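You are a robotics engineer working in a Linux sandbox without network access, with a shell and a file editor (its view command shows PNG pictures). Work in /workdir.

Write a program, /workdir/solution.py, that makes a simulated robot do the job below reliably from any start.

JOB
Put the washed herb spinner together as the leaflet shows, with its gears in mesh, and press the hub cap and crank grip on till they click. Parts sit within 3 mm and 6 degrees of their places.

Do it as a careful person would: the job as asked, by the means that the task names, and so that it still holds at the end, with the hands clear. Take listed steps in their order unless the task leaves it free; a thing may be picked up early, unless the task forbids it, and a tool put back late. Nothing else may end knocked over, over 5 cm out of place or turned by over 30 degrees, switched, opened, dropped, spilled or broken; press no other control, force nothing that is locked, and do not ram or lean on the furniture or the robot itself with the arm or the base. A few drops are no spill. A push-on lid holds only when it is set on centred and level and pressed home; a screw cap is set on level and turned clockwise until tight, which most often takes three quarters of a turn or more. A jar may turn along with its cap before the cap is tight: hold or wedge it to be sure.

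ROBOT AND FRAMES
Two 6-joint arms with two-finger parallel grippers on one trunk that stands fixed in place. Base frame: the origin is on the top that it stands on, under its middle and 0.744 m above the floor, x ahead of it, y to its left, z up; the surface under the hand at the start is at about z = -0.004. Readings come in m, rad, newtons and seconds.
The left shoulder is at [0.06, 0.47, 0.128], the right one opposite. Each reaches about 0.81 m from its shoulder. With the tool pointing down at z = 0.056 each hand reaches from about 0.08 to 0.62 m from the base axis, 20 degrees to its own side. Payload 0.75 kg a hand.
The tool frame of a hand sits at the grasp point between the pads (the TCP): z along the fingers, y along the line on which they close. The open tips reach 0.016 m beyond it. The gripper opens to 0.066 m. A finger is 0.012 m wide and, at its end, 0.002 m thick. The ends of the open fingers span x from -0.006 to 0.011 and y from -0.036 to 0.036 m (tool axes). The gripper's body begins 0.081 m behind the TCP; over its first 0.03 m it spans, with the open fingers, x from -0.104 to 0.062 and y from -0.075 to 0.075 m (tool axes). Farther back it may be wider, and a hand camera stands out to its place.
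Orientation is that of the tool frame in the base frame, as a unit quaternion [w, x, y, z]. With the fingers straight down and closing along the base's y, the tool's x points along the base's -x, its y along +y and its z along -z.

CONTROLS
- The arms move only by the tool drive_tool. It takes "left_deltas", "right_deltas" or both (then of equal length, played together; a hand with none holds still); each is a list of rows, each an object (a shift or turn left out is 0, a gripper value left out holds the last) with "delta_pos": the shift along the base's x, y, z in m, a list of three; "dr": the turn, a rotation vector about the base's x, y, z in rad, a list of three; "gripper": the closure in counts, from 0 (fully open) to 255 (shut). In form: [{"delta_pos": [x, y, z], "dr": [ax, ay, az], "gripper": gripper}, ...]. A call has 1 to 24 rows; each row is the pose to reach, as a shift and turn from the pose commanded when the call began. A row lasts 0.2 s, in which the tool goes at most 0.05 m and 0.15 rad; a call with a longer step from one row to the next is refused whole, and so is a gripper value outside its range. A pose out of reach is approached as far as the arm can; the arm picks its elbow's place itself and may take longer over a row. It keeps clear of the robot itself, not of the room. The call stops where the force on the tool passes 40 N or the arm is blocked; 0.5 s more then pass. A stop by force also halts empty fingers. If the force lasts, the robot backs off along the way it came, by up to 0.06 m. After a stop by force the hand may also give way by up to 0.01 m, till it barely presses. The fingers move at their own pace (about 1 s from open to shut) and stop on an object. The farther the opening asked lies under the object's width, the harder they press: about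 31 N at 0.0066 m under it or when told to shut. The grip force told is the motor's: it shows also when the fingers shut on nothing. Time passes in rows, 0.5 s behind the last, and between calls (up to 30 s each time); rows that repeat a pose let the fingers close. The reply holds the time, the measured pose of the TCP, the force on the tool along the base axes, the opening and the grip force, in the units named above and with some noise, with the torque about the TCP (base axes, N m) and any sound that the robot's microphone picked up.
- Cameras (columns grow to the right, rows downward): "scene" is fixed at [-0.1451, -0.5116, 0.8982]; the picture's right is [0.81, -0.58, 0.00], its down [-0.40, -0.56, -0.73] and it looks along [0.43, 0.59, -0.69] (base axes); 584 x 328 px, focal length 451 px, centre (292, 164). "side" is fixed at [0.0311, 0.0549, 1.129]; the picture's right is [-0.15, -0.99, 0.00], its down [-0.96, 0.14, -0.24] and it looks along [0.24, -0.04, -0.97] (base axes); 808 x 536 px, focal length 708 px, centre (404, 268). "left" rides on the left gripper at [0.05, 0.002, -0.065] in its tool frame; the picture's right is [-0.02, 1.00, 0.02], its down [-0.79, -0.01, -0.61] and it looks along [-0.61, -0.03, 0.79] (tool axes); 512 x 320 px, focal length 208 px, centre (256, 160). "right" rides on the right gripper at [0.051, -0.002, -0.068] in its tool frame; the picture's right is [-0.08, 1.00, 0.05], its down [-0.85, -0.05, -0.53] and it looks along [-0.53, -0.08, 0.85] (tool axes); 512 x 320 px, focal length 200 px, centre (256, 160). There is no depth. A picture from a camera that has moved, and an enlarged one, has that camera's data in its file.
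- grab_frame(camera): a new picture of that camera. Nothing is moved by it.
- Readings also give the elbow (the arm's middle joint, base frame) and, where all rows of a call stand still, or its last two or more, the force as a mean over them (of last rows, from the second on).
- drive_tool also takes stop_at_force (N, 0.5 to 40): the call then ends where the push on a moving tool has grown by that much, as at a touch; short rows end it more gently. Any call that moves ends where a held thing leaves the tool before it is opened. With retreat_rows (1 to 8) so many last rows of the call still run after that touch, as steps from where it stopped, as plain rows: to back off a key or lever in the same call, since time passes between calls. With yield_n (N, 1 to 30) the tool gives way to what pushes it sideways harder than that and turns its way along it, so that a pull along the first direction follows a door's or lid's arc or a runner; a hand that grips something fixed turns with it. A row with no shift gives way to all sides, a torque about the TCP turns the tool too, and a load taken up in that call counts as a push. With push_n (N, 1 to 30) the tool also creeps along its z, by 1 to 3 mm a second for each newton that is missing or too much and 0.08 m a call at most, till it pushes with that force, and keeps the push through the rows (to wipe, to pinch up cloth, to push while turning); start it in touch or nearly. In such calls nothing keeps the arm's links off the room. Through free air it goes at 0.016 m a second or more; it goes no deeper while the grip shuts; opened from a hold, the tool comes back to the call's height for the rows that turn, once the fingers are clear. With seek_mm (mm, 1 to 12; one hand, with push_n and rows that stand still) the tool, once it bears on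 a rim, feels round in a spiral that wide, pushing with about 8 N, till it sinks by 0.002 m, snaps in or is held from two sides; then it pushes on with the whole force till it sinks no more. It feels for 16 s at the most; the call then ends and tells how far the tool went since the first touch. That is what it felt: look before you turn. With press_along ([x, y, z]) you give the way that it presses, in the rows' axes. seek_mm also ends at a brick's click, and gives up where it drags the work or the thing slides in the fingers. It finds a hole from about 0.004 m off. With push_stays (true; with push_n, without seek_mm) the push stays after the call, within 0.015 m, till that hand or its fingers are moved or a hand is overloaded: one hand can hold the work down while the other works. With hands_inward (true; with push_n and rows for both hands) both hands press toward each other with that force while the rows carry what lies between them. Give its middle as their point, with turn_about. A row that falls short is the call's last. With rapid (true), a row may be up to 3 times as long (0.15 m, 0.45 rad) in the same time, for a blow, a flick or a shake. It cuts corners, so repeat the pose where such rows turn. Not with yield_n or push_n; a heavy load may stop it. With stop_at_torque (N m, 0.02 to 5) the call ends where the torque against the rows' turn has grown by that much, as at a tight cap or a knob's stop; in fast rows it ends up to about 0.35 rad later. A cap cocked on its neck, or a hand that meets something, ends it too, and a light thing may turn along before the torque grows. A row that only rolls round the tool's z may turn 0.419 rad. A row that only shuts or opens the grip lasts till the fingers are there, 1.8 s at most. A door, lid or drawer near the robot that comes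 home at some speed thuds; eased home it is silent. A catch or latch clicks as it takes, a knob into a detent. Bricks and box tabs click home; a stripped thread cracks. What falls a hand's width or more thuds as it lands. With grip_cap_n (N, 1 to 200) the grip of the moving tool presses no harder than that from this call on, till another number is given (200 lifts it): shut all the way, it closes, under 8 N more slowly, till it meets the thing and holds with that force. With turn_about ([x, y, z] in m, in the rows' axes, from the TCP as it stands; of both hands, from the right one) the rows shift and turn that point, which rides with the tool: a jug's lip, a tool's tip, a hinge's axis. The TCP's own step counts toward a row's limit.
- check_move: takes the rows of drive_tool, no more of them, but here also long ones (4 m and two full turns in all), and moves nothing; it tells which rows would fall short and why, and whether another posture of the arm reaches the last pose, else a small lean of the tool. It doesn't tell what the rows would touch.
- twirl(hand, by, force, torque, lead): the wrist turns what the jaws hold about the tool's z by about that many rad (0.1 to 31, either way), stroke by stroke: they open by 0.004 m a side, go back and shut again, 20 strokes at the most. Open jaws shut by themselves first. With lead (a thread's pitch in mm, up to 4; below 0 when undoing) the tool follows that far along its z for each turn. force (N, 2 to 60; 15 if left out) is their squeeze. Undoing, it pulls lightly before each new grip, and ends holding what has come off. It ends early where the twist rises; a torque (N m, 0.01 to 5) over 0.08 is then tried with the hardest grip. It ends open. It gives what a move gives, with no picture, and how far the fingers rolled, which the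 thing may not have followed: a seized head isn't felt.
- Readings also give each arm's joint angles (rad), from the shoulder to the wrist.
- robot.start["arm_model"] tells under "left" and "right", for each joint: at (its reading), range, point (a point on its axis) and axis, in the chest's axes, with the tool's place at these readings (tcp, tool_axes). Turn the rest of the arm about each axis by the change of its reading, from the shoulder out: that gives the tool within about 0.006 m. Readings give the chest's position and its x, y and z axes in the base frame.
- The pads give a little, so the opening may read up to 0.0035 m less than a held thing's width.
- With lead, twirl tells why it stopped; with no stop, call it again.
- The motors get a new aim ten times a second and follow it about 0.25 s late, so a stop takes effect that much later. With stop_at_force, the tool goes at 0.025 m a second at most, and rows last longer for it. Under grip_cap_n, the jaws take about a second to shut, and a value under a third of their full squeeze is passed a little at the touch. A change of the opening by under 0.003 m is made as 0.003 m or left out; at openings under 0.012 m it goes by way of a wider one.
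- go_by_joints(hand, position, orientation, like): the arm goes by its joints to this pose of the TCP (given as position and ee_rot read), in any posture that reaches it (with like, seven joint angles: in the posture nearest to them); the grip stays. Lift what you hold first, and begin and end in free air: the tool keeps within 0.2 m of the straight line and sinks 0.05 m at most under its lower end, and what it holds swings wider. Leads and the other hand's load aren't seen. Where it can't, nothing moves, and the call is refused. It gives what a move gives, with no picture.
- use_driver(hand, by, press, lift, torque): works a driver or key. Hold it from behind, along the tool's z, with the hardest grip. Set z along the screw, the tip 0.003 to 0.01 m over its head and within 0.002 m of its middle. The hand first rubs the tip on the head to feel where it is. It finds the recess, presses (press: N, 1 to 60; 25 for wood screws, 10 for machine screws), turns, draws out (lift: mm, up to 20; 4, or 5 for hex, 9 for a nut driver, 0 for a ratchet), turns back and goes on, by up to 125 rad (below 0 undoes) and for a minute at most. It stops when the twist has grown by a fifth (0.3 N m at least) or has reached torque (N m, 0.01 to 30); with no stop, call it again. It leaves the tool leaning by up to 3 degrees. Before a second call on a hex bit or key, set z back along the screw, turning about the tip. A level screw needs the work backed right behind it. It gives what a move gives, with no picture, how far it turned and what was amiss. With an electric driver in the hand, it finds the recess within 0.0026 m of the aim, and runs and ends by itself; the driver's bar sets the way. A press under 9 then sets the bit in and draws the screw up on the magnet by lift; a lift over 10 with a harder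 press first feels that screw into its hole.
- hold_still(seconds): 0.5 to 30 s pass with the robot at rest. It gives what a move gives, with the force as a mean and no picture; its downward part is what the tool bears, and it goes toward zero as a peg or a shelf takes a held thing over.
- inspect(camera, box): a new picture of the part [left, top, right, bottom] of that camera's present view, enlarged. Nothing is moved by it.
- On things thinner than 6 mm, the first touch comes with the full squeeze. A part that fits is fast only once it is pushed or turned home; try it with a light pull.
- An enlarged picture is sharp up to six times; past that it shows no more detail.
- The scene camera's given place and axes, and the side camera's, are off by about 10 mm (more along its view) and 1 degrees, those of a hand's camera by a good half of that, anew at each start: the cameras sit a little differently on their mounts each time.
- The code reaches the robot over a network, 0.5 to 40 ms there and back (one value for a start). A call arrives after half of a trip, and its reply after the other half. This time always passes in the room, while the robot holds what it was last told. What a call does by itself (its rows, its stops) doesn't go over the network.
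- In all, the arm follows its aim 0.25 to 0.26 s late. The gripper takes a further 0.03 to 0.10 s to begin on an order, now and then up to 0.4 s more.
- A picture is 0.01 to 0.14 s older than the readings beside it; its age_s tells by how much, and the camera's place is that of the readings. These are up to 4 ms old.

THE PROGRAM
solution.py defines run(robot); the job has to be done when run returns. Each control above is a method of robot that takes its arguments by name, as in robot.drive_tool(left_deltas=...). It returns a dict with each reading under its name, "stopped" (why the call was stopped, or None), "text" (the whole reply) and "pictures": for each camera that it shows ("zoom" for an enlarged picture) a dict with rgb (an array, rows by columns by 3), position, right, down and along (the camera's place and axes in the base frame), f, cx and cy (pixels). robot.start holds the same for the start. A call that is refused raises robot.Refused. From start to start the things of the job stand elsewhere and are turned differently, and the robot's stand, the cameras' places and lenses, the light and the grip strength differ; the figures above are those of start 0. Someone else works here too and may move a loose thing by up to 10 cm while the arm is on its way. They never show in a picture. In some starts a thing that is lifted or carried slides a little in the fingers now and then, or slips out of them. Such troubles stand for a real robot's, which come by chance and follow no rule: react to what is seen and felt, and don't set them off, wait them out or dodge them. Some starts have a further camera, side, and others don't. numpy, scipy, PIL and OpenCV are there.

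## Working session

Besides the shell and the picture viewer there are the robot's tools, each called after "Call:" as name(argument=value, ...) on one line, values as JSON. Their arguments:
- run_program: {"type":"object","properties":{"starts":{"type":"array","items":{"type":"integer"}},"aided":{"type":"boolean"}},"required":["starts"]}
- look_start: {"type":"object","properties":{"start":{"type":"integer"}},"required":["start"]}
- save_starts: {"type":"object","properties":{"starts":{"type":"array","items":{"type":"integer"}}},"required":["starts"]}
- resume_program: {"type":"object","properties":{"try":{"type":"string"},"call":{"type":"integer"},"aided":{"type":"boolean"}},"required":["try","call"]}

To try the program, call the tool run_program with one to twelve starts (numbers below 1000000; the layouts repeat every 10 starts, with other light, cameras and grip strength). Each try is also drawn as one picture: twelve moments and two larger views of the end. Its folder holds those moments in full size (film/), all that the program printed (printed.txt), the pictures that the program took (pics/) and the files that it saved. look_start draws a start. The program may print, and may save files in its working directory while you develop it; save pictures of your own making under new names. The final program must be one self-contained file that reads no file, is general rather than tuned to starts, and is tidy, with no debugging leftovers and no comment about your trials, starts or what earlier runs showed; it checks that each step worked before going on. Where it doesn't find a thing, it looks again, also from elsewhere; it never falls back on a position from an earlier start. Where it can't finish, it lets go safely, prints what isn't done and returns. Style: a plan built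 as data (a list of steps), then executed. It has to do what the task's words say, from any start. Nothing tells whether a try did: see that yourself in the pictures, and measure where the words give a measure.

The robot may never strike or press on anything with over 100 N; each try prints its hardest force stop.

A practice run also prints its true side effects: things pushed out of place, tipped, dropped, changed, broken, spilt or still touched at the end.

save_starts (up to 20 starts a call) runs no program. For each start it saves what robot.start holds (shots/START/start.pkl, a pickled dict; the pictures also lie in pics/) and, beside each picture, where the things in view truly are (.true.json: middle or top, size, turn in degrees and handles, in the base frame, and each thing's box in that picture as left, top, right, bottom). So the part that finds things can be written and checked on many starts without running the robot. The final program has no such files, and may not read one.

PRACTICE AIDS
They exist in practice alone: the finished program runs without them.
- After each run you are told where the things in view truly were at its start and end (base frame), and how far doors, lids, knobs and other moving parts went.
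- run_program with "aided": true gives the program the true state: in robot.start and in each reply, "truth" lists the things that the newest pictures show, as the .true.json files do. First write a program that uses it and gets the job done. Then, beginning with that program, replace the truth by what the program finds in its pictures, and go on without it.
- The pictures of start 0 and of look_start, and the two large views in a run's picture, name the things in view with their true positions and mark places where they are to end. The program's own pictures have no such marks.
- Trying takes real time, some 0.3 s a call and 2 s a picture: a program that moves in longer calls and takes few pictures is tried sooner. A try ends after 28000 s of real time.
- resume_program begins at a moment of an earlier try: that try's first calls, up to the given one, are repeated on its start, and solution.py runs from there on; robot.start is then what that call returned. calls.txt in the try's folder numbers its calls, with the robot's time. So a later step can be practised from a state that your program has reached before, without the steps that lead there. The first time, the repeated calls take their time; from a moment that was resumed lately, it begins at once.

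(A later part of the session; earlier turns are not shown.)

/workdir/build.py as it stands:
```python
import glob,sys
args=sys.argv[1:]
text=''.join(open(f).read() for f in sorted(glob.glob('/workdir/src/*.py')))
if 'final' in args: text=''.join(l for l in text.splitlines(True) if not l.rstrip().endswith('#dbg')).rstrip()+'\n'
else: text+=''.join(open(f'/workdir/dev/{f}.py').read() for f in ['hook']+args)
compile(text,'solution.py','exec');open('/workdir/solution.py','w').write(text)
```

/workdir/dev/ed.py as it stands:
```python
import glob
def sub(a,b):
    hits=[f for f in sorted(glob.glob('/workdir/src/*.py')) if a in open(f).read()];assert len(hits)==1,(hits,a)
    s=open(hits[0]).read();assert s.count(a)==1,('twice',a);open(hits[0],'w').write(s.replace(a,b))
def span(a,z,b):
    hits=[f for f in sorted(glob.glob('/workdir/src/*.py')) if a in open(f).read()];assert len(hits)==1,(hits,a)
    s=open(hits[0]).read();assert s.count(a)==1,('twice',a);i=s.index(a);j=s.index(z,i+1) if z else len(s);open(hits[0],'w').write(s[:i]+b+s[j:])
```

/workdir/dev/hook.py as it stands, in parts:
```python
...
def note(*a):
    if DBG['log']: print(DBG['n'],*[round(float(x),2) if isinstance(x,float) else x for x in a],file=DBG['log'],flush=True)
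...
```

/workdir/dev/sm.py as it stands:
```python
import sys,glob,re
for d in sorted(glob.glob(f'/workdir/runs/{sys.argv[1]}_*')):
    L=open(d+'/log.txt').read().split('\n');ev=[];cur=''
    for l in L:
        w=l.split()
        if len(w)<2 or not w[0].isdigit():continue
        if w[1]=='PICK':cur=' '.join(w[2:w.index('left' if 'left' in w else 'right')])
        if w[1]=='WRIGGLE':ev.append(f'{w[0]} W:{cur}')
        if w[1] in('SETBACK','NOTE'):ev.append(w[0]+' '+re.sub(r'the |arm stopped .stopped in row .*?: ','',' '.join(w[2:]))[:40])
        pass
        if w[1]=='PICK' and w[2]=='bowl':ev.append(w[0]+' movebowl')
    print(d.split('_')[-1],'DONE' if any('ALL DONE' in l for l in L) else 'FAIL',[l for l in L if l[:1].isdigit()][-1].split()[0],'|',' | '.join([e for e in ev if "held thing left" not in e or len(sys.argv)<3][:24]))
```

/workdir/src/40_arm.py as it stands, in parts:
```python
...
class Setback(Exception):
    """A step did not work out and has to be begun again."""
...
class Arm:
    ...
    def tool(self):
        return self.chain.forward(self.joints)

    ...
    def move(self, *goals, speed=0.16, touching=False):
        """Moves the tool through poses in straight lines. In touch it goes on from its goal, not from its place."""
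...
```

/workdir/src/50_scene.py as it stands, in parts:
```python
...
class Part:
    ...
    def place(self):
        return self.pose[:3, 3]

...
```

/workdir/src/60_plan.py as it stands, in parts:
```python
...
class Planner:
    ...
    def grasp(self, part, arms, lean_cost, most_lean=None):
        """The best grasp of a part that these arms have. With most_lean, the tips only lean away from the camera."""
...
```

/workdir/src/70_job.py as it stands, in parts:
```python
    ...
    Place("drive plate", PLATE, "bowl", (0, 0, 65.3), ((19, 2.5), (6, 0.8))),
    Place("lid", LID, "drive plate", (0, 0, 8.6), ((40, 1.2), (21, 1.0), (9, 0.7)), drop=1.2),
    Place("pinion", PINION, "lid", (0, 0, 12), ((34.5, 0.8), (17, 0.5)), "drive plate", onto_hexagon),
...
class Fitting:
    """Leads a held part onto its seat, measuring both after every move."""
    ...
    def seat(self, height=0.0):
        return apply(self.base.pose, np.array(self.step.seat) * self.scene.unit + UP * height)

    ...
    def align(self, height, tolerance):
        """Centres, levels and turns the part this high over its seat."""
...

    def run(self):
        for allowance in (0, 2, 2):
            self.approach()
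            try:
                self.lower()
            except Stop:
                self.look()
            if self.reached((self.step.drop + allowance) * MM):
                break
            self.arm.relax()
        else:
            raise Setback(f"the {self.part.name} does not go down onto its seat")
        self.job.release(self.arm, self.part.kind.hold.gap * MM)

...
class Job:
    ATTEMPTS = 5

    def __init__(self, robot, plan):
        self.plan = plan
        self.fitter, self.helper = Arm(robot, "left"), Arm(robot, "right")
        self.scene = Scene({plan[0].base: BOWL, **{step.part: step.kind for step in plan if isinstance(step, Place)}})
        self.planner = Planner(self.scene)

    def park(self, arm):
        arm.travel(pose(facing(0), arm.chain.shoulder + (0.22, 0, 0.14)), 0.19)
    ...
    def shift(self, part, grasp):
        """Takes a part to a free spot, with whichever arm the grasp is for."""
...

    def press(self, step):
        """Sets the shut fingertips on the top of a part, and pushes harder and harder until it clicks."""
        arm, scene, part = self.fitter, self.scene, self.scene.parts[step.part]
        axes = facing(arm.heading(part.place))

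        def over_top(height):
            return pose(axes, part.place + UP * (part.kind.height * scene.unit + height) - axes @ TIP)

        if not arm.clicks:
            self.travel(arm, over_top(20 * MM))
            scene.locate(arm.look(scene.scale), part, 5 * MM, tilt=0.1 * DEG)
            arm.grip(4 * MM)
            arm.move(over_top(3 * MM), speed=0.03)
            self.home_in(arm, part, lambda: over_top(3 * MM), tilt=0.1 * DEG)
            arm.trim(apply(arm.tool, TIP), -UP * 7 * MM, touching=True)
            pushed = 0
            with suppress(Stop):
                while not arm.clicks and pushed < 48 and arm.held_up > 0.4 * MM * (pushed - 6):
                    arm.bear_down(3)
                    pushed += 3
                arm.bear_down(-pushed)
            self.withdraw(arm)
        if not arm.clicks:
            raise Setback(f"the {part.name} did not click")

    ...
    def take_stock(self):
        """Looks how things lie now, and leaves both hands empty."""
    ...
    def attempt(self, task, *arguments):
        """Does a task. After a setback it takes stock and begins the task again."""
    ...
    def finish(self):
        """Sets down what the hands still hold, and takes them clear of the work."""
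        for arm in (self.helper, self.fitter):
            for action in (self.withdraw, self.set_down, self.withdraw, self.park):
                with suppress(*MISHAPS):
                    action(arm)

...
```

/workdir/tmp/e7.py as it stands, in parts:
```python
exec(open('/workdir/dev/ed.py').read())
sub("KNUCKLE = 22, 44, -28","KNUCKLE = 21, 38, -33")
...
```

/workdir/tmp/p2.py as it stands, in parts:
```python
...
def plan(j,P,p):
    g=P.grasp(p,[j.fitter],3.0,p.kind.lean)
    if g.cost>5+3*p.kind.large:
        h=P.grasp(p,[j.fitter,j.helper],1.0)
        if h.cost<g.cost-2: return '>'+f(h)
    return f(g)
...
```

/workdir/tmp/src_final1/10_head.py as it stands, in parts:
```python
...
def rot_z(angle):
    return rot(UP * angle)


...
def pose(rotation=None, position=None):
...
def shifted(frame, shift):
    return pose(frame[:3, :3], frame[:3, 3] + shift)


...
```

Call:
resume_program(try="042_start118", call=329, aided=true)

```text
start 118: the program ran to its end; ended at 230 s after 9 calls; force stops 0; side effects: none; picture: runs/046_start118/film.png
truly, at the start (base frame, m): spinner bowl middle [0.396, 0.136, 0.038], turned -78.0 degrees; spinner basket middle [0.299, 0.34, 0.028], turned -100.0 degrees; drive plate middle [0.486, 0.364, 0.024], turned -76.0 degrees; spinner lid middle [0.449, -0.062, 0.01], turned -78.0 degrees; pinion gear middle [0.254, 0.116, 0.005], turned -113.0 degrees; idler gear middle [0.196, 0.15, 0.005], turned -93.0 degrees; idler gear middle [0.266, 0.163, 0.005], turned -96.0 degrees; idler gear middle [0.373, 0.448, 0.005], turned -74.0 degrees; crank wheel middle [0.266, -0.055, 0.018], turned -93.0 degrees; hub cap middle [0.282, -0.143, 0.003], turned 83.0 degrees; crank grip middle [0.309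, -0.205, 0.01], turned 56.0 degrees; filter housing middle [0.356, -0.247, 0.058], turned 40.0 degrees; filter housing middle [0.26, -0.287, 0.058], turned 116.0 degrees; filter housing middle [0.451, -0.306, 0.058], turned 102.0 degrees; orange lolly stick middle [0.35, 0.604, 0.044], turned -89.0 degrees; purple lolly stick middle [0.275, 0.602, 0.044], turned -89.0 degrees
truly, at the end (base frame, m): spinner bowl middle [0.395, 0.128, 0.038], turned -70.0 degrees; drive plate middle [0.397, 0.129, 0.093], turned -159.0 degrees; spinner lid middle [0.397, 0.129, 0.089], turned -56.0 degrees; pinion gear middle [0.254, 0.116, 0.005], turned -113.0 degrees; idler gear middle [0.196, 0.15, 0.005], turned -93.0 degrees; idler gear middle [0.266, 0.163, 0.005], turned -96.0 degrees; idler gear middle [0.373, 0.448, 0.005], turned -74.0 degrees; crank wheel middle [0.266, -0.055, 0.018], turned -93.0 degrees; hub cap middle [0.282, -0.143, 0.003], turned 83.0 degrees; crank grip middle [0.309, -0.205, 0.01], turned 56.0 degrees; carbon cartridge middle [0.265, -0.386, 0.042], turned -111.0 degrees; herb spinner leaflet middle [0.688, 0.123, 0.14], turned -94.0 degrees; resin cartridge middle [0.359, -0.371, 0.042], turned -108.0 degrees; seal ring middle [0.201, -0.5, 0.013], turned -104.0 degrees; filter housing middle [0.26, -0.287, 0.058], turned 116.0 degrees; filter base middle [0.385, -0.593, 0.02], turned -89.0 degrees
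start [0.4244, 0.1735, 0.1151] 0.0027 32.4 [6.1, -4.9, -3.8] [([0.395, 0.137, 0.09], -106.0, 0), ([0.395, 0.138, 0.086], -73.0, 1)]
open [0.4245, 0.1736, 0.1216] 0.0121 0.3 [1.4, -1.1, 0.0] [([0.398, 0.129, 0.093], -159.0, 4), ([0.399, 0.129, 0.09], -58.0, 4)]
up [0.4217, 0.1744, 0.1209] 0.0121 0.8 [0.1, -0.9, -4.2] [([0.397, 0.129, 0.093], -159.0, 4), ([0.397, 0.129, 0.089], -56.0, 3)]
up [0.4211, 0.1753, 0.1284] 0.0121 0.1 [0.5, -0.4, -4.9] [([0.397, 0.129, 0.093], -159.0, 4), ([0.397, 0.129, 0.089], -56.0, 3)]
up [0.4215, 0.175, 0.1382] 0.0121 0.2 [0.3, -0.1, -5.3] [([0.397, 0.129, 0.093], -159.0, 4), ([0.397, 0.129, 0.089], -56.0, 3)]
```

```bash
cd /workdir; cat > solution.py <<'EOF'
def show(tag,r,robot):
    T=robot.grab_frame(camera="left")["truth"]
    print(tag,r["t"],r["left_position"][2],r["left_grip_width"],r["left_grip_force"],[(t["centre"][1:],t["yaw"],t.get("tilt")) for t in T if t["name"] in("spinner lid",)])
def run(robot):
    robot.inspect(camera="left",box=[210,100,310,163])
    for cap in (12,4): show(cap,robot.drive_tool(left_deltas=[{"gripper":255}]*2,grip_cap_n=cap),robot)
    for w in (.006,.0095,.013):
        show(w,robot.drive_tool(left_deltas=[{"gripper":round(255*(1-w/.0661))}]*2),robot)
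        robot.inspect(camera="left",box=[210,100,310,163])
EOF
```

```text
(no output)
```

Call:
resume_program(try="042_start118", call=329, aided=true)

```text
start 118: the program ran to its end; ended at 230 s after 14 calls; force stops 0; side effects: the hand isn't clear of sp bowl; picture: runs/047_start118/film.png
truly, at the start (base frame, m): spinner bowl middle [0.396, 0.136, 0.038], turned -78.0 degrees; spinner basket middle [0.299, 0.34, 0.028], turned -100.0 degrees; drive plate middle [0.486, 0.364, 0.024], turned -76.0 degrees; spinner lid middle [0.449, -0.062, 0.01], turned -78.0 degrees; pinion gear middle [0.254, 0.116, 0.005], turned -113.0 degrees; idler gear middle [0.196, 0.15, 0.005], turned -93.0 degrees; idler gear middle [0.266, 0.163, 0.005], turned -96.0 degrees; idler gear middle [0.373, 0.448, 0.005], turned -74.0 degrees; crank wheel middle [0.266, -0.055, 0.018], turned -93.0 degrees; hub cap middle [0.282, -0.143, 0.003], turned 83.0 degrees; crank grip middle [0.309, -0.205, 0.01], turned 56.0 degrees; filter housing middle [0.356, -0.247, 0.058], turned 40.0 degrees; filter housing middle [0.26, -0.287, 0.058], turned 116.0 degrees; filter housing middle [0.451, -0.306, 0.058], turned 102.0 degrees; orange lolly stick middle [0.35, 0.604, 0.044], turned -89.0 degrees; purple lolly stick middle [0.275, 0.602, 0.044], turned -89.0 degrees
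truly, at the end (base frame, m): spinner bowl middle [0.403, 0.134, 0.038], turned -75.0 degrees; drive plate middle [0.402, 0.136, 0.09], turned -103.0 degrees; spinner lid middle [0.403, 0.137, 0.09], turned -64.0 degrees; pinion gear middle [0.254, 0.116, 0.005], turned -113.0 degrees; idler gear middle [0.196, 0.15, 0.005], turned -93.0 degrees; idler gear middle [0.266, 0.163, 0.005], turned -96.0 degrees; idler gear middle [0.373, 0.448, 0.005], turned -74.0 degrees; crank wheel middle [0.266, -0.055, 0.018], turned -93.0 degrees; hub cap middle [0.282, -0.143, 0.003], turned 83.0 degrees; crank grip middle [0.309, -0.205, 0.01], turned 56.0 degrees; carbon cartridge middle [0.265, -0.386, 0.042], turned -111.0 degrees; herb spinner leaflet middle [0.688, 0.123, 0.14], turned -94.0 degrees; resin cartridge middle [0.359, -0.371, 0.042], turned -108.0 degrees; seal ring middle [0.201, -0.5, 0.013], turned -104.0 degrees; filter housing middle [0.26, -0.287, 0.058], turned 116.0 degrees; filter base middle [0.385, -0.593, 0.02], turned -89.0 degrees
12 226.3 0.1153 0.0031 14.5 [([0.138, 0.086], -73.0, 0)]
4 227.3 0.1148 0.0035 4.1 [([0.139, 0.085], -72.0, 0)]
0.006 228.2 0.1185 0.0062 0.1 [([0.137, 0.09], -64.0, 3)]
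0.0095 229.2 0.1182 0.0086 0.1 [([0.137, 0.09], -64.0, 3)]
0.013 230.4 0.1183 0.0129 0.2 [([0.137, 0.09], -64.0, 3)]
```

```bash
cd /workdir; python - <<'EOF'
import glob,cv2,numpy as np
fs=sorted(f for f in glob.glob('/workdir/runs/047_start118/pics/*.png') if 'zoom' in f or 'insp' in f);print([f.split('/')[-1] for f in fs])
cv2.imwrite('/workdir/tmp/a.png',(255*(np.hstack([cv2.imread(f) for f in fs[-4:-2]])/255)**.6).astype('uint8'))
EOF
```

```text
['364_zoom.png', '371_zoom.png', '374_zoom.png', '377_zoom.png']
```

View /workdir/tmp/a.png

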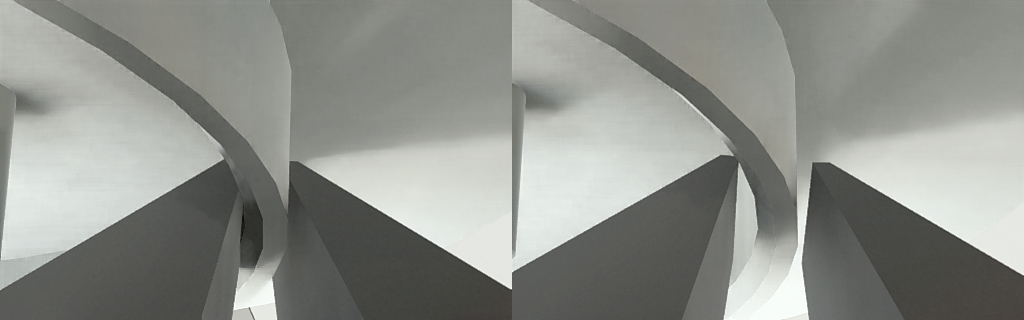

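```bash
cd /workdir
cat > solution.py <<'EOF'
def show(tag,r,robot):
    T=robot.grab_frame(camera="left")["truth"]
    print(tag,r["left_position"],r["left_grip_width"],[(t["centre"],t["yaw"],t.get("tilt")) for t in T if t["name"] in("spinner lid",)])
def run(robot):
    show("up",robot.drive_tool(left_deltas=[{"delta_pos":[0,0,.007]},{"delta_pos":[.001,0,.014]}]),robot)
    show("open",robot.drive_tool(left_deltas=[{"gripper":190}]*2),robot)
    show("shut",robot.drive_tool(left_deltas=[{"gripper":255}]*2),robot)
    show("open",robot.drive_tool(left_deltas=[{"gripper":190}]*2),robot)
EOF
```

```text
(no output)
```

Call:
resume_program(try="042_start118", call=329, aided=true)

```text
start 118: the program ran to its end; ended at 230 s after 8 calls; force stops 0; side effects: the hand isn't clear of sp lid; picture: runs/048_start118/film.png
truly, at the start (base frame, m): spinner bowl middle [0.396, 0.136, 0.038], turned -78.0 degrees; spinner basket middle [0.299, 0.34, 0.028], turned -100.0 degrees; drive plate middle [0.486, 0.364, 0.024], turned -76.0 degrees; spinner lid middle [0.449, -0.062, 0.01], turned -78.0 degrees; pinion gear middle [0.254, 0.116, 0.005], turned -113.0 degrees; idler gear middle [0.196, 0.15, 0.005], turned -93.0 degrees; idler gear middle [0.266, 0.163, 0.005], turned -96.0 degrees; idler gear middle [0.373, 0.448, 0.005], turned -74.0 degrees; crank wheel middle [0.266, -0.055, 0.018], turned -93.0 degrees; hub cap middle [0.282, -0.143, 0.003], turned 83.0 degrees; crank grip middle [0.309, -0.205, 0.01], turned 56.0 degrees; filter housing middle [0.356, -0.247, 0.058], turned 40.0 degrees; filter housing middle [0.26, -0.287, 0.058], turned 116.0 degrees; filter housing middle [0.451, -0.306, 0.058], turned 102.0 degrees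; orange lolly stick middle [0.35, 0.604, 0.044], turned -89.0 degrees; purple lolly stick middle [0.275, 0.602, 0.044], turned -89.0 degrees
truly, at the end (base frame, m): spinner bowl middle [0.393, 0.14, 0.038], turned -77.0 degrees; drive plate middle [0.393, 0.14, 0.09], turned -106.0 degrees; spinner lid middle [0.393, 0.14, 0.085], turned -73.0 degrees; pinion gear middle [0.254, 0.116, 0.005], turned -113.0 degrees; idler gear middle [0.196, 0.15, 0.005], turned -93.0 degrees; idler gear middle [0.266, 0.163, 0.005], turned -96.0 degrees; idler gear middle [0.373, 0.448, 0.005], turned -74.0 degrees; crank wheel middle [0.266, -0.055, 0.018], turned -93.0 degrees; hub cap middle [0.282, -0.143, 0.003], turned 83.0 degrees; crank grip middle [0.309, -0.205, 0.01], turned 56.0 degrees; carbon cartridge middle [0.265, -0.386, 0.042], turned -111.0 degrees; herb spinner leaflet middle [0.688, 0.123, 0.14], turned -94.0 degrees; resin cartridge middle [0.359, -0.371, 0.042], turned -108.0 degrees; seal ring middle [0.201, -0.5, 0.013], turned -104.0 degrees; filter housing middle [0.26, -0.287, 0.058], turned 116.0 degrees; filter base middle [0.385, -0.593, 0.02], turned -89.0 degrees
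up [0.4222, 0.1752, 0.1213] 0.0027 [([0.393, 0.14, 0.092], -73.0, 1)]
open [0.4227, 0.1758, 0.1237] 0.0168 [([0.393, 0.14, 0.085], -73.0, 0)]
shut [0.4226, 0.1755, 0.1238] 0.0 [([0.393, 0.14, 0.085], -73.0, 0)]
open [0.4225, 0.1753, 0.1239] 0.0172 [([0.393, 0.14, 0.085], -73.0, 0)]
```

```bash
cd /workdir; for r in 035_start112 026_start82; do grep -B3 -m1 'passed its limit' runs/$r/log.txt | cut -c1-140; done; sed -i '/"shut"/,$d' solution.py
```

```text
292   see drive plate 0.6 104 {'shaft': 0.47, 'hex': 0.69} d [-0.2   0.07 -0.05  0.   -0.   -0.  ] z 63.29 tilt [-0.13  0.03] yaw -49.6
292  ERR lid [ 0.83 -0.27  0.81] tilt [-0.29  0.07] turn 0.0 up 1.52
293    move left [ 0.3  -0.32  1.52 -0.4  -0.22 -0.21] miss [-0.8   0.14  0.01 -0.17 -0.07 -0.35] W [0.85 0.93 0.95 0.39 0.71 0.83]
294    TEXT stopped in row 1 (left hand): the force on the tool passed its limit at 50 N (the readings are from after the stop); the command
297    trim [ 0.01 -0.01 -2.5 ] 0.0 miss [-0.18 -0.05  1.5 ]
299   see lid 0.56 169 {'pins': 0.53} d [ 0.13 -0.04  0.38 -0.05 -0.43 -0.03] z 74.27 tilt [-0.11 -0.96] yaw -5.3
299  ERR lid [0.21 1.26 1.88] tilt [-1.11 -0.01] turn 0.0 up 1.5
300    TEXT stopped in row 4 (left hand): the force on the tool passed its limit at 138 N (the readings are from after the stop); the comman
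```

```bash
cd /workdir && cat > tmp/e.py <<'EOF'
exec(open('/workdir/dev/ed.py').read())
sub('(9, 0.7)), drop=1.2)','(9, 0.7)), drop=5)')
sub('''    ATTEMPTS = 5
''','''    ATTEMPTS, STEPS_BACK = 5, 2
''')
sub('''        self.plan = plan
''','''        self.plan, self.done = plan, 0
''')
sub('''    def press(self, step):''','''    def undo(self, step):
        """Takes a part off the stack again, if it lies there."""
        self.take_stock()
        part = self.scene.parts[step.part]
        if part.pose is not None and part.place[2] > self.scene.table + 0.04:
            self.shift(part, self.planner.grasp(part, [self.fitter], lean_cost=3.0))

    def press(self, step):''')
span('''    def run(self):
        steps, actions''','''def run(robot):''','''    def carry_out(self):
        """Works through the plan. Where a part can't be placed, it goes back to the part before."""
        actions, steps_back = {Place: self.place, Press: self.press, Turn: self.turn}, 0
        while self.done < len(self.plan):
            step, former = self.plan[self.done], self.plan[self.done - 1] if self.done else None
            try:
                self.attempt(actions[type(step)], step)
                self.done += 1
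            except Setback:
                if steps_back == self.STEPS_BACK or not (isinstance(step, Place) and isinstance(former, Place)):
                    raise
                note("SETBACK UNDO", step.part)  #dbg
                self.attempt(self.undo, step)
                self.scene.parts[former.part].seated = False
                self.done, steps_back = self.done - 1, steps_back + 1

    def run(self):
        try:
            for task in (self.clear_hands, self.find_bowl, self.find_parts, self.calibrate_helper):
                self.attempt(task)
            self.carry_out()
            note("ALL DONE")  #dbg
        except MISHAPS as setback:
            left = (f"{type(step).__name__.lower()} {step.part}" for step in self.plan[self.done:])
            print("Not done:", ", ".join(left), "-", setback)
        self.finish()


''')
EOF
python tmp/e.py; cat > dev/upset.py <<'EOF'

import os
MODE=int(os.getcwd()[-1])%2;LEFT=[5 if MODE else 1];_lower=Fitting.lower;_check=Fitting.check
def lower(self):
    if not MODE and LEFT[0] and self.part.kind is PLATE:
        self.align(.009,.001);self.arm.move(shifted(self.tool(.008),(0,.0035,0)),speed=.03);self.reached=lambda h:True
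    else:_lower(self)
def check(self):
    if LEFT[0] and self.part.kind is (LID if MODE else PLATE):
        LEFT[0]-=1
        if MODE: raise Setback('forced')
        _check(self);note('SETBACK plate really seated',self.part.seated)
        self.part.pose=pose(rot_z(self.part.yaw),self.seat());self.part.seated=True
    else:_check(self)
Fitting.lower,Fitting.check=lower,check
del PLAN[4:]
EOF
python build.py upset
```

```text
(no output)
```

Call:
run_program(starts=[118,112,111], aided=true)

```text
start 118: the program crashed; ended at 48 s after 60 calls; force stops 0; side effects: none; picture: runs/049_start118/film.png
truly, at the start (base frame, m): spinner bowl middle [0.396, 0.136, 0.038], turned -78.0 degrees; spinner basket middle [0.299, 0.34, 0.028], turned -100.0 degrees; drive plate middle [0.486, 0.364, 0.024], turned -76.0 degrees; spinner lid middle [0.449, -0.062, 0.01], turned -78.0 degrees; pinion gear middle [0.254, 0.116, 0.005], turned -113.0 degrees; idler gear middle [0.196, 0.15, 0.005], turned -93.0 degrees; idler gear middle [0.266, 0.163, 0.005], turned -96.0 degrees; idler gear middle [0.373, 0.448, 0.005], turned -74.0 degrees; crank wheel middle [0.266, -0.055, 0.018], turned -93.0 degrees; hub cap middle [0.282, -0.143, 0.003], turned 83.0 degrees; crank grip middle [0.309, -0.205, 0.01], turned 56.0 degrees; filter housing middle [0.356, -0.247, 0.058], turned 40.0 degrees; filter housing middle [0.26, -0.287, 0.058], turned 116.0 degrees; filter housing middle [0.451, -0.306, 0.058], turned 102.0 degrees; orange lolly stick middle [0.35, 0.604, 0.044], turned -89.0 degrees; purple lolly stick middle [0.275, 0.602, 0.044], turned -89.0 degrees
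truly, at the end (base frame, m): spinner bowl middle [0.396, 0.136, 0.038], turned -78.0 degrees; spinner basket middle [0.299, 0.34, 0.028], turned -100.0 degrees; drive plate middle [0.486, 0.364, 0.024], turned -76.0 degrees; spinner lid middle [0.449, -0.062, 0.01], turned -78.0 degrees; pinion gear middle [0.254, 0.116, 0.005], turned -113.0 degrees; idler gear middle [0.196, 0.15, 0.005], turned -93.0 degrees; idler gear middle [0.266, 0.163, 0.005], turned -96.0 degrees; idler gear middle [0.373, 0.448, 0.005], turned -74.0 degrees; crank wheel middle [0.266, -0.055, 0.018], turned -93.0 degrees; hub cap middle [0.282, -0.143, 0.003], turned 83.0 degrees; crank grip middle [0.309, -0.205, 0.01], turned 56.0 degrees; carbon cartridge middle [0.265, -0.386, 0.042], turned -111.0 degrees; resin cartridge middle [0.359, -0.371, 0.042], turned -108.0 degrees; seal ring middle [0.201, -0.5, 0.013], turned -104.0 degrees; filter housing middle [0.26, -0.287, 0.058], turned 116.0 degrees; sediment cartridge middle [0.469, -0.404, 0.042], turned -57.0 degrees
Traceback (most recent call last):
  File "solution.py", line 1890, in run
    def run(robot): _run(Counted(robot))
                    ~~~~^^^^^^^^^^^^^^^^
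  File "solution.py", line 1844, in run
    Job(robot, PLAN).run()
    ~~~~~~~~~~~~~~~~~~~~^^
  File "solution.py", line 1834, in run
    self.attempt(task)
    ~~~~~~~~~~~~^^^^^^
  File "solution.py", line 1802, in attempt
    return task(*arguments)
  File "solution.py", line 1571, in calibrate_helper
    wheel = self.scene.parts["crank wheel"]
            ~~~~~~~~~~~~~~~~^^^^^^^^^^^^^^^
KeyError: 'crank wheel'

start 112: the program crashed; ended at 41 s after 42 calls; force stops 0; side effects: none; picture: runs/049_start112/film.png
truly, at the start (base frame, m): spinner bowl middle [0.449, 0.158, 0.039], turned -63.0 degrees; spinner basket middle [0.477, 0.378, 0.029], turned -102.0 degrees; drive plate middle [0.315, 0.378, 0.026], turned -80.0 degrees; spinner lid middle [0.483, -0.02, 0.012], turned -83.0 degrees; pinion gear middle [0.245, 0.233, 0.008], turned -87.0 degrees; idler gear middle [0.308, 0.491, 0.008], turned -116.0 degrees; idler gear middle [0.318, 0.15, 0.008], turned -108.0 degrees; idler gear middle [0.304, 0.071, 0.008], turned -82.0 degrees; crank wheel middle [0.289, -0.04, 0.02], turned -61.0 degrees; hub cap middle [0.424, -0.161, 0.006], turned 73.0 degrees; crank grip middle [0.294, -0.113, 0.013], turned 60.0 degrees; filter housing middle [0.366, -0.208, 0.06], turned 66.0 degrees; filter housing middle [0.293, -0.251, 0.06], turned 112.0 degrees; filter housing middle [0.515, -0.241, 0.06], turned 31.0 degrees; resin cartridge middle [0.352, -0.331, 0.045], turned -121.0 degrees; carbon cartridge middle [0.294, -0.372, 0.045], turned -99.0 degrees
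truly, at the end (base frame, m): spinner bowl middle [0.449, 0.158, 0.039], turned -63.0 degrees; spinner basket middle [0.477, 0.378, 0.029], turned -102.0 degrees; drive plate middle [0.315, 0.378, 0.026], turned -80.0 degrees; spinner lid middle [0.483, -0.02, 0.012], turned -83.0 degrees; pinion gear middle [0.245, 0.233, 0.008], turned -87.0 degrees; idler gear middle [0.308, 0.491, 0.008], turned -116.0 degrees; idler gear middle [0.318, 0.15, 0.008], turned -108.0 degrees; idler gear middle [0.304, 0.071, 0.008], turned -82.0 degrees; crank wheel middle [0.289, -0.04, 0.02], turned -61.0 degrees; hub cap middle [0.424, -0.161, 0.006], turned 73.0 degrees; crank grip middle [0.294, -0.113, 0.013], turned 60.0 degrees; carbon cartridge middle [0.294, -0.372, 0.045], turned -99.0 degrees; seal ring middle [0.196, -0.455, 0.015], turned -71.0 degrees; seal ring middle [0.227, -0.542, 0.015], turned -71.0 degrees; resin cartridge middle [0.352, -0.331, 0.045], turned -121.0 degrees; seal rest middle [0.227, -0.542, 0.006], turned -71.0 degrees
Traceback (most recent call last):
  File "solution.py", line 1890, in run
    def run(robot): _run(Counted(robot))
                    ~~~~^^^^^^^^^^^^^^^^
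  File "solution.py", line 1844, in run
    Job(robot, PLAN).run()
    ~~~~~~~~~~~~~~~~~~~~^^
  File "solution.py", line 1834, in run
    self.attempt(task)
    ~~~~~~~~~~~~^^^^^^
  File "solution.py", line 1802, in attempt
    return task(*arguments)
  File "solution.py", line 1571, in calibrate_helper
    wheel = self.scene.parts["crank wheel"]
            ~~~~~~~~~~~~~~~~^^^^^^^^^^^^^^^
KeyError: 'crank wheel'

start 111: the program crashed; ended at 87 s after 92 calls; force stops 0; side effects: none; picture: runs/049_start111/film.png
truly, at the start (base frame, m): spinner bowl middle [0.424, 0.183, 0.036], turned -88.0 degrees; spinner basket middle [0.486, 0.329, 0.026], turned -93.0 degrees; drive plate middle [0.259, 0.361, 0.023], turned -89.0 degrees; spinner lid middle [0.442, -0.026, 0.009], turned -67.0 degrees; pinion gear middle [0.239, 0.217, 0.005], turned -39.0 degrees; idler gear middle [0.301, 0.171, 0.005], turned -76.0 degrees; idler gear middle [0.378, -0.138, 0.005], turned -70.0 degrees; idler gear middle [0.328, -0.107, 0.005], turned -89.0 degrees; crank wheel middle [0.292, 0.002, 0.017], turned -125.0 degrees; hub cap middle [0.2, 0.08, 0.003], turned 124.0 degrees; crank grip middle [0.421, 0.446, 0.009], turned 71.0 degrees; filter housing middle [0.347, -0.214, 0.059], turned 82.0 degrees; filter housing middle [0.22, -0.261, 0.059], turned 47.0 degrees; filter housing middle [0.476, -0.217, 0.059], turned 61.0 degrees; orange lolly stick middle [0.308, 0.632, 0.044], turned -87.0 degrees; purple lolly stick middle [0.233, 0.628, 0.044], turned -87.0 degrees
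truly, at the end (base frame, m): spinner bowl middle [0.496, 0.124, 0.036], turned -89.0 degrees; spinner basket middle [0.486, 0.329, 0.026], turned -93.0 degrees; drive plate middle [0.259, 0.361, 0.023], turned -89.0 degrees; spinner lid middle [0.442, -0.026, 0.009], turned -67.0 degrees; pinion gear middle [0.239, 0.217, 0.005], turned -39.0 degrees; idler gear middle [0.301, 0.171, 0.005], turned -76.0 degrees; idler gear middle [0.378, -0.138, 0.005], turned -70.0 degrees; idler gear middle [0.328, -0.107, 0.005], turned -89.0 degrees; crank wheel middle [0.292, 0.002, 0.017], turned -125.0 degrees; hub cap middle [0.2, 0.08, 0.003], turned 124.0 degrees; crank grip middle [0.421, 0.446, 0.009], turned 71.0 degrees; seal ring middle [0.233, -0.462, 0.011], turned -109.0 degrees; carbon cartridge middle [0.285, -0.332, 0.042], turned -43.0 degrees; seal ring middle [0.204, -0.547, 0.011], turned -109.0 degrees; resin cartridge middle [0.375, -0.335, 0.042], turned -136.0 degrees; filter base middle [0.387, -0.557, 0.02], turned -89.0 degrees
Traceback (most recent call last):
  File "solution.py", line 1890, in run
    def run(robot): _run(Counted(robot))
                    ~~~~^^^^^^^^^^^^^^^^
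  File "solution.py", line 1844, in run
    Job(robot, PLAN).run()
    ~~~~~~~~~~~~~~~~~~~~^^
  File "solution.py", line 1834, in run
    self.attempt(task)
    ~~~~~~~~~~~~^^^^^^
  File "solution.py", line 1802, in attempt
    return task(*arguments)
  File "solution.py", line 1571, in calibrate_helper
    wheel = self.scene.parts["crank wheel"]
            ~~~~~~~~~~~~~~~~^^^^^^^^^^^^^^^
KeyError: 'crank wheel'
```

```bash
cd /workdir && python dev/sm.py 049 | cut -c1-600; python build.py final
```

```text
start111 FAIL 92 | 24 views of bowl do not agree
start112 FAIL 42 | 
start118 FAIL 60 | 
```

```bash
cd /workdir && sed -i 's/^del PLAN\[4:\]/_co=Job.carry_out\ndef co(self): self.plan=self.plan[:4];_co(self)\nJob.carry_out=co/' dev/upset.py && python build.py upset
```

```text
(no output)
```

Call:
run_program(starts=[118,112,111], aided=true)

```text
start 118: the program ran to its end; ended at 584 s after 739 calls; force stops 0; side effects: none; picture: runs/050_start118/film.png
truly, at the start (base frame, m): spinner bowl middle [0.396, 0.136, 0.038], turned -78.0 degrees; spinner basket middle [0.299, 0.34, 0.028], turned -100.0 degrees; drive plate middle [0.486, 0.364, 0.024], turned -76.0 degrees; spinner lid middle [0.449, -0.062, 0.01], turned -78.0 degrees; pinion gear middle [0.254, 0.116, 0.005], turned -113.0 degrees; idler gear middle [0.196, 0.15, 0.005], turned -93.0 degrees; idler gear middle [0.266, 0.163, 0.005], turned -96.0 degrees; idler gear middle [0.373, 0.448, 0.005], turned -74.0 degrees; crank wheel middle [0.266, -0.055, 0.018], turned -93.0 degrees; hub cap middle [0.282, -0.143, 0.003], turned 83.0 degrees; crank grip middle [0.309, -0.205, 0.01], turned 56.0 degrees; filter housing middle [0.356, -0.247, 0.058], turned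 40.0 degrees; filter housing middle [0.26, -0.287, 0.058], turned 116.0 degrees; filter housing middle [0.451, -0.306, 0.058], turned 102.0 degrees; orange lolly stick middle [0.35, 0.604, 0.044], turned -89.0 degrees; purple lolly stick middle [0.275, 0.602, 0.044], turned -89.0 degrees
truly, at the end (base frame, m): spinner bowl middle [0.396, 0.137, 0.038], turned -79.0 degrees; spinner basket middle [0.395, 0.137, 0.037], turned -114.0 degrees; drive plate middle [0.395, 0.137, 0.09], turned -108.0 degrees; spinner lid middle [0.395, 0.138, 0.085], turned -60.0 degrees; pinion gear middle [0.395, 0.137, 0.093], turned -168.0 degrees; idler gear middle [0.196, 0.15, 0.005], turned -93.0 degrees; idler gear middle [0.266, 0.163, 0.005], turned -96.0 degrees; idler gear middle [0.373, 0.448, 0.005], turned -74.0 degrees; crank wheel middle [0.266, -0.055, 0.018], turned -93.0 degrees; hub cap middle [0.282, -0.143, 0.003], turned 83.0 degrees; crank grip middle [0.309, -0.205, 0.01], turned 56.0 degrees; purple lolly stick middle [0.275, 0.602, 0.044], turned -89.0 degrees; carbon cartridge middle [0.265, -0.386, 0.042], turned -111.0 degrees; orange lolly stick middle [0.35, 0.604, 0.044], turned -89.0 degrees; resin cartridge middle [0.359, -0.371, 0.042], turned -108.0 degrees; filter housing middle [0.26, -0.287, 0.058], turned 116.0 degrees

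start 112: the program ran to its end; ended at 1201 s after 1424 calls; force stops 0; side effects: none; picture: runs/050_start112/film.png
truly, at the start (base frame, m): spinner bowl middle [0.449, 0.158, 0.039], turned -63.0 degrees; spinner basket middle [0.477, 0.378, 0.029], turned -102.0 degrees; drive plate middle [0.315, 0.378, 0.026], turned -80.0 degrees; spinner lid middle [0.483, -0.02, 0.012], turned -83.0 degrees; pinion gear middle [0.245, 0.233, 0.008], turned -87.0 degrees; idler gear middle [0.308, 0.491, 0.008], turned -116.0 degrees; idler gear middle [0.318, 0.15, 0.008], turned -108.0 degrees; idler gear middle [0.304, 0.071, 0.008], turned -82.0 degrees; crank wheel middle [0.289, -0.04, 0.02], turned -61.0 degrees; hub cap middle [0.424, -0.161, 0.006], turned 73.0 degrees; crank grip middle [0.294, -0.113, 0.013], turned 60.0 degrees; filter housing middle [0.366, -0.208, 0.06], turned 66.0 degrees; filter housing middle [0.293, -0.251, 0.06], turned 112.0 degrees; filter housing middle [0.515, -0.241, 0.06], turned 31.0 degrees; resin cartridge middle [0.352, -0.331, 0.045], turned -121.0 degrees; carbon cartridge middle [0.294, -0.372, 0.045], turned -99.0 degrees
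truly, at the end (base frame, m): spinner bowl middle [0.449, 0.158, 0.039], turned -62.0 degrees; spinner basket middle [0.45, 0.158, 0.038], turned -88.0 degrees; drive plate middle [0.448, 0.159, 0.091], turned -110.0 degrees; spinner lid middle [0.449, 0.159, 0.084], turned -111.0 degrees; pinion gear middle [0.258, 0.116, 0.008], turned -76.0 degrees; idler gear middle [0.308, 0.491, 0.008], turned -116.0 degrees; idler gear middle [0.318, 0.15, 0.008], turned -108.0 degrees; idler gear middle [0.304, 0.071, 0.008], turned -82.0 degrees; crank wheel middle [0.289, -0.04, 0.02], turned -61.0 degrees; hub cap middle [0.424, -0.161, 0.006], turned 73.0 degrees; crank grip middle [0.294, -0.113, 0.013], turned 60.0 degrees; carbon cartridge middle [0.294, -0.372, 0.045], turned -99.0 degrees; purple lolly stick middle [0.254, 0.627, 0.047], turned -82.0 degrees; seal ring middle [0.227, -0.542, 0.015], turned -71.0 degrees; orange lolly stick middle [0.328, 0.637, 0.047], turned -82.0 degrees; resin cartridge middle [0.352, -0.331, 0.045], turned -121.0 degrees
Not done: place pinion - the seat of the pinion can't be made out

start 111: the program ran to its end; ended at 607 s after 778 calls; force stops 0; side effects: none; picture: runs/050_start111/film.png
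truly, at the start (base frame, m): spinner bowl middle [0.424, 0.183, 0.036], turned -88.0 degrees; spinner basket middle [0.486, 0.329, 0.026], turned -93.0 degrees; drive plate middle [0.259, 0.361, 0.023], turned -89.0 degrees; spinner lid middle [0.442, -0.026, 0.009], turned -67.0 degrees; pinion gear middle [0.239, 0.217, 0.005], turned -39.0 degrees; idler gear middle [0.301, 0.171, 0.005], turned -76.0 degrees; idler gear middle [0.378, -0.138, 0.005], turned -70.0 degrees; idler gear middle [0.328, -0.107, 0.005], turned -89.0 degrees; crank wheel middle [0.292, 0.002, 0.017], turned -125.0 degrees; hub cap middle [0.2, 0.08, 0.003], turned 124.0 degrees; crank grip middle [0.421, 0.446, 0.009], turned 71.0 degrees; filter housing middle [0.347, -0.214, 0.059], turned 82.0 degrees; filter housing middle [0.22, -0.261, 0.059], turned 47.0 degrees; filter housing middle [0.476, -0.217, 0.059], turned 61.0 degrees; orange lolly stick middle [0.308, 0.632, 0.044], turned -87.0 degrees; purple lolly stick middle [0.233, 0.628, 0.044], turned -87.0 degrees
truly, at the end (base frame, m): spinner bowl middle [0.424, 0.184, 0.036], turned -89.0 degrees; spinner basket middle [0.424, 0.184, 0.035], turned -103.0 degrees; drive plate middle [0.425, 0.184, 0.086], turned -107.0 degrees; spinner lid middle [0.425, 0.185, 0.081], turned -45.0 degrees; pinion gear middle [0.425, 0.184, 0.089], turned 11.0 degrees; idler gear middle [0.301, 0.171, 0.005], turned -76.0 degrees; idler gear middle [0.378, -0.138, 0.005], turned -70.0 degrees; idler gear middle [0.328, -0.107, 0.005], turned -89.0 degrees; crank wheel middle [0.292, 0.002, 0.017], turned -125.0 degrees; hub cap middle [0.2, 0.08, 0.003], turned 124.0 degrees; crank grip middle [0.421, 0.446, 0.009], turned 71.0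 degrees; carbon cartridge middle [0.285, -0.332, 0.042], turned -43.0 degrees; purple lolly stick middle [0.233, 0.628, 0.044], turned -87.0 degrees; orange lolly stick middle [0.308, 0.632, 0.044], turned -87.0 degrees; resin cartridge middle [0.375, -0.335, 0.042], turned -136.0 degrees; green lolly stick middle [0.383, 0.636, 0.044], turned -87.0 degrees
```

```bash
cd /workdir && python dev/sm.py 050 | cut -c1-600; python build.py final; grep -h 'CHECK \(lid\|drive\)' runs/050_*/log.txt
```

```text
start111 DONE 778 | 352 forced | 398 forced | 439 forced | 485 forced | 527 forced | 528 UNDO lid
start112 FAIL 1424 | 215 plate really seated False | 266 W:lid | 339 seat of pinion can't be made out | 406 seat of pinion can't be made out | 473 seat of pinion can't be made out | 545 seat of pinion can't be made out | 617 seat of pinion can't be made out | 618 UNDO pinion | 649 drive plate is not where it should be | 664 drive plate is not where it should be | 679 drive plate is not where it should be | 732 seat of pinion can't be made out | 801 seat of pinion can't be made out | 867 seat of pinion can't be made out | 937 seat of pinion can't be made out | 1004 seat of pinion can't be made 
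start118 DONE 739 | 212 plate really seated False | 236 seat of lid can't be made out | 304 seat of lid can't be made out | 422 drive plate is not where it should be | 437 drive plate is not where it should be | 452 drive plate is not where it should be | 453 UNDO lid
287 CHECK drive plate [ 0.88 -0.01  0.33] tilt [0.2  0.13]
608 CHECK drive plate [0.   0.58 0.2 ] tilt [0.17 0.18]
685 CHECK lid [-0.02  0.35 -0.37] tilt [-0.04 -0.06]
215 CHECK drive plate [-1.66  1.72  2.38] tilt [-1.65 -1.33]
301 CHECK lid [ 0.04 -0.02  1.86] tilt [-0.78 -1.  ]
695 CHECK lid [ 0.64  0.17 -0.11] tilt [-0.72 -1.01]
1038 CHECK lid [0.59 0.19 0.2 ] tilt [-0.67 -0.83]
212 CHECK drive plate [1.59 3.53 2.65] tilt [-2.28  0.83]
502 CHECK drive plate [0.43 2.85 1.84] tilt [-2.32  0.72]
575 CHECK drive plate [-1.04  1.21 -0.09] tilt [0.16 0.12]
659 CHECK lid [ 0.31 -0.48 -0.24] tilt [-0.06  0.05]
```

```bash
cd /workdir && python build.py final && python tmp/lint.py; awk 'length>120' solution.py | head; wc solution.py; md5sum solution.py; ls
```

```text
['snap']
 1819 10712 89165 solution.py
7baf0448d4f494b2cba6a4bb193adc00  solution.py
build.py
dev
pics
runs
shots
solution.py
src
start0
tmp
```

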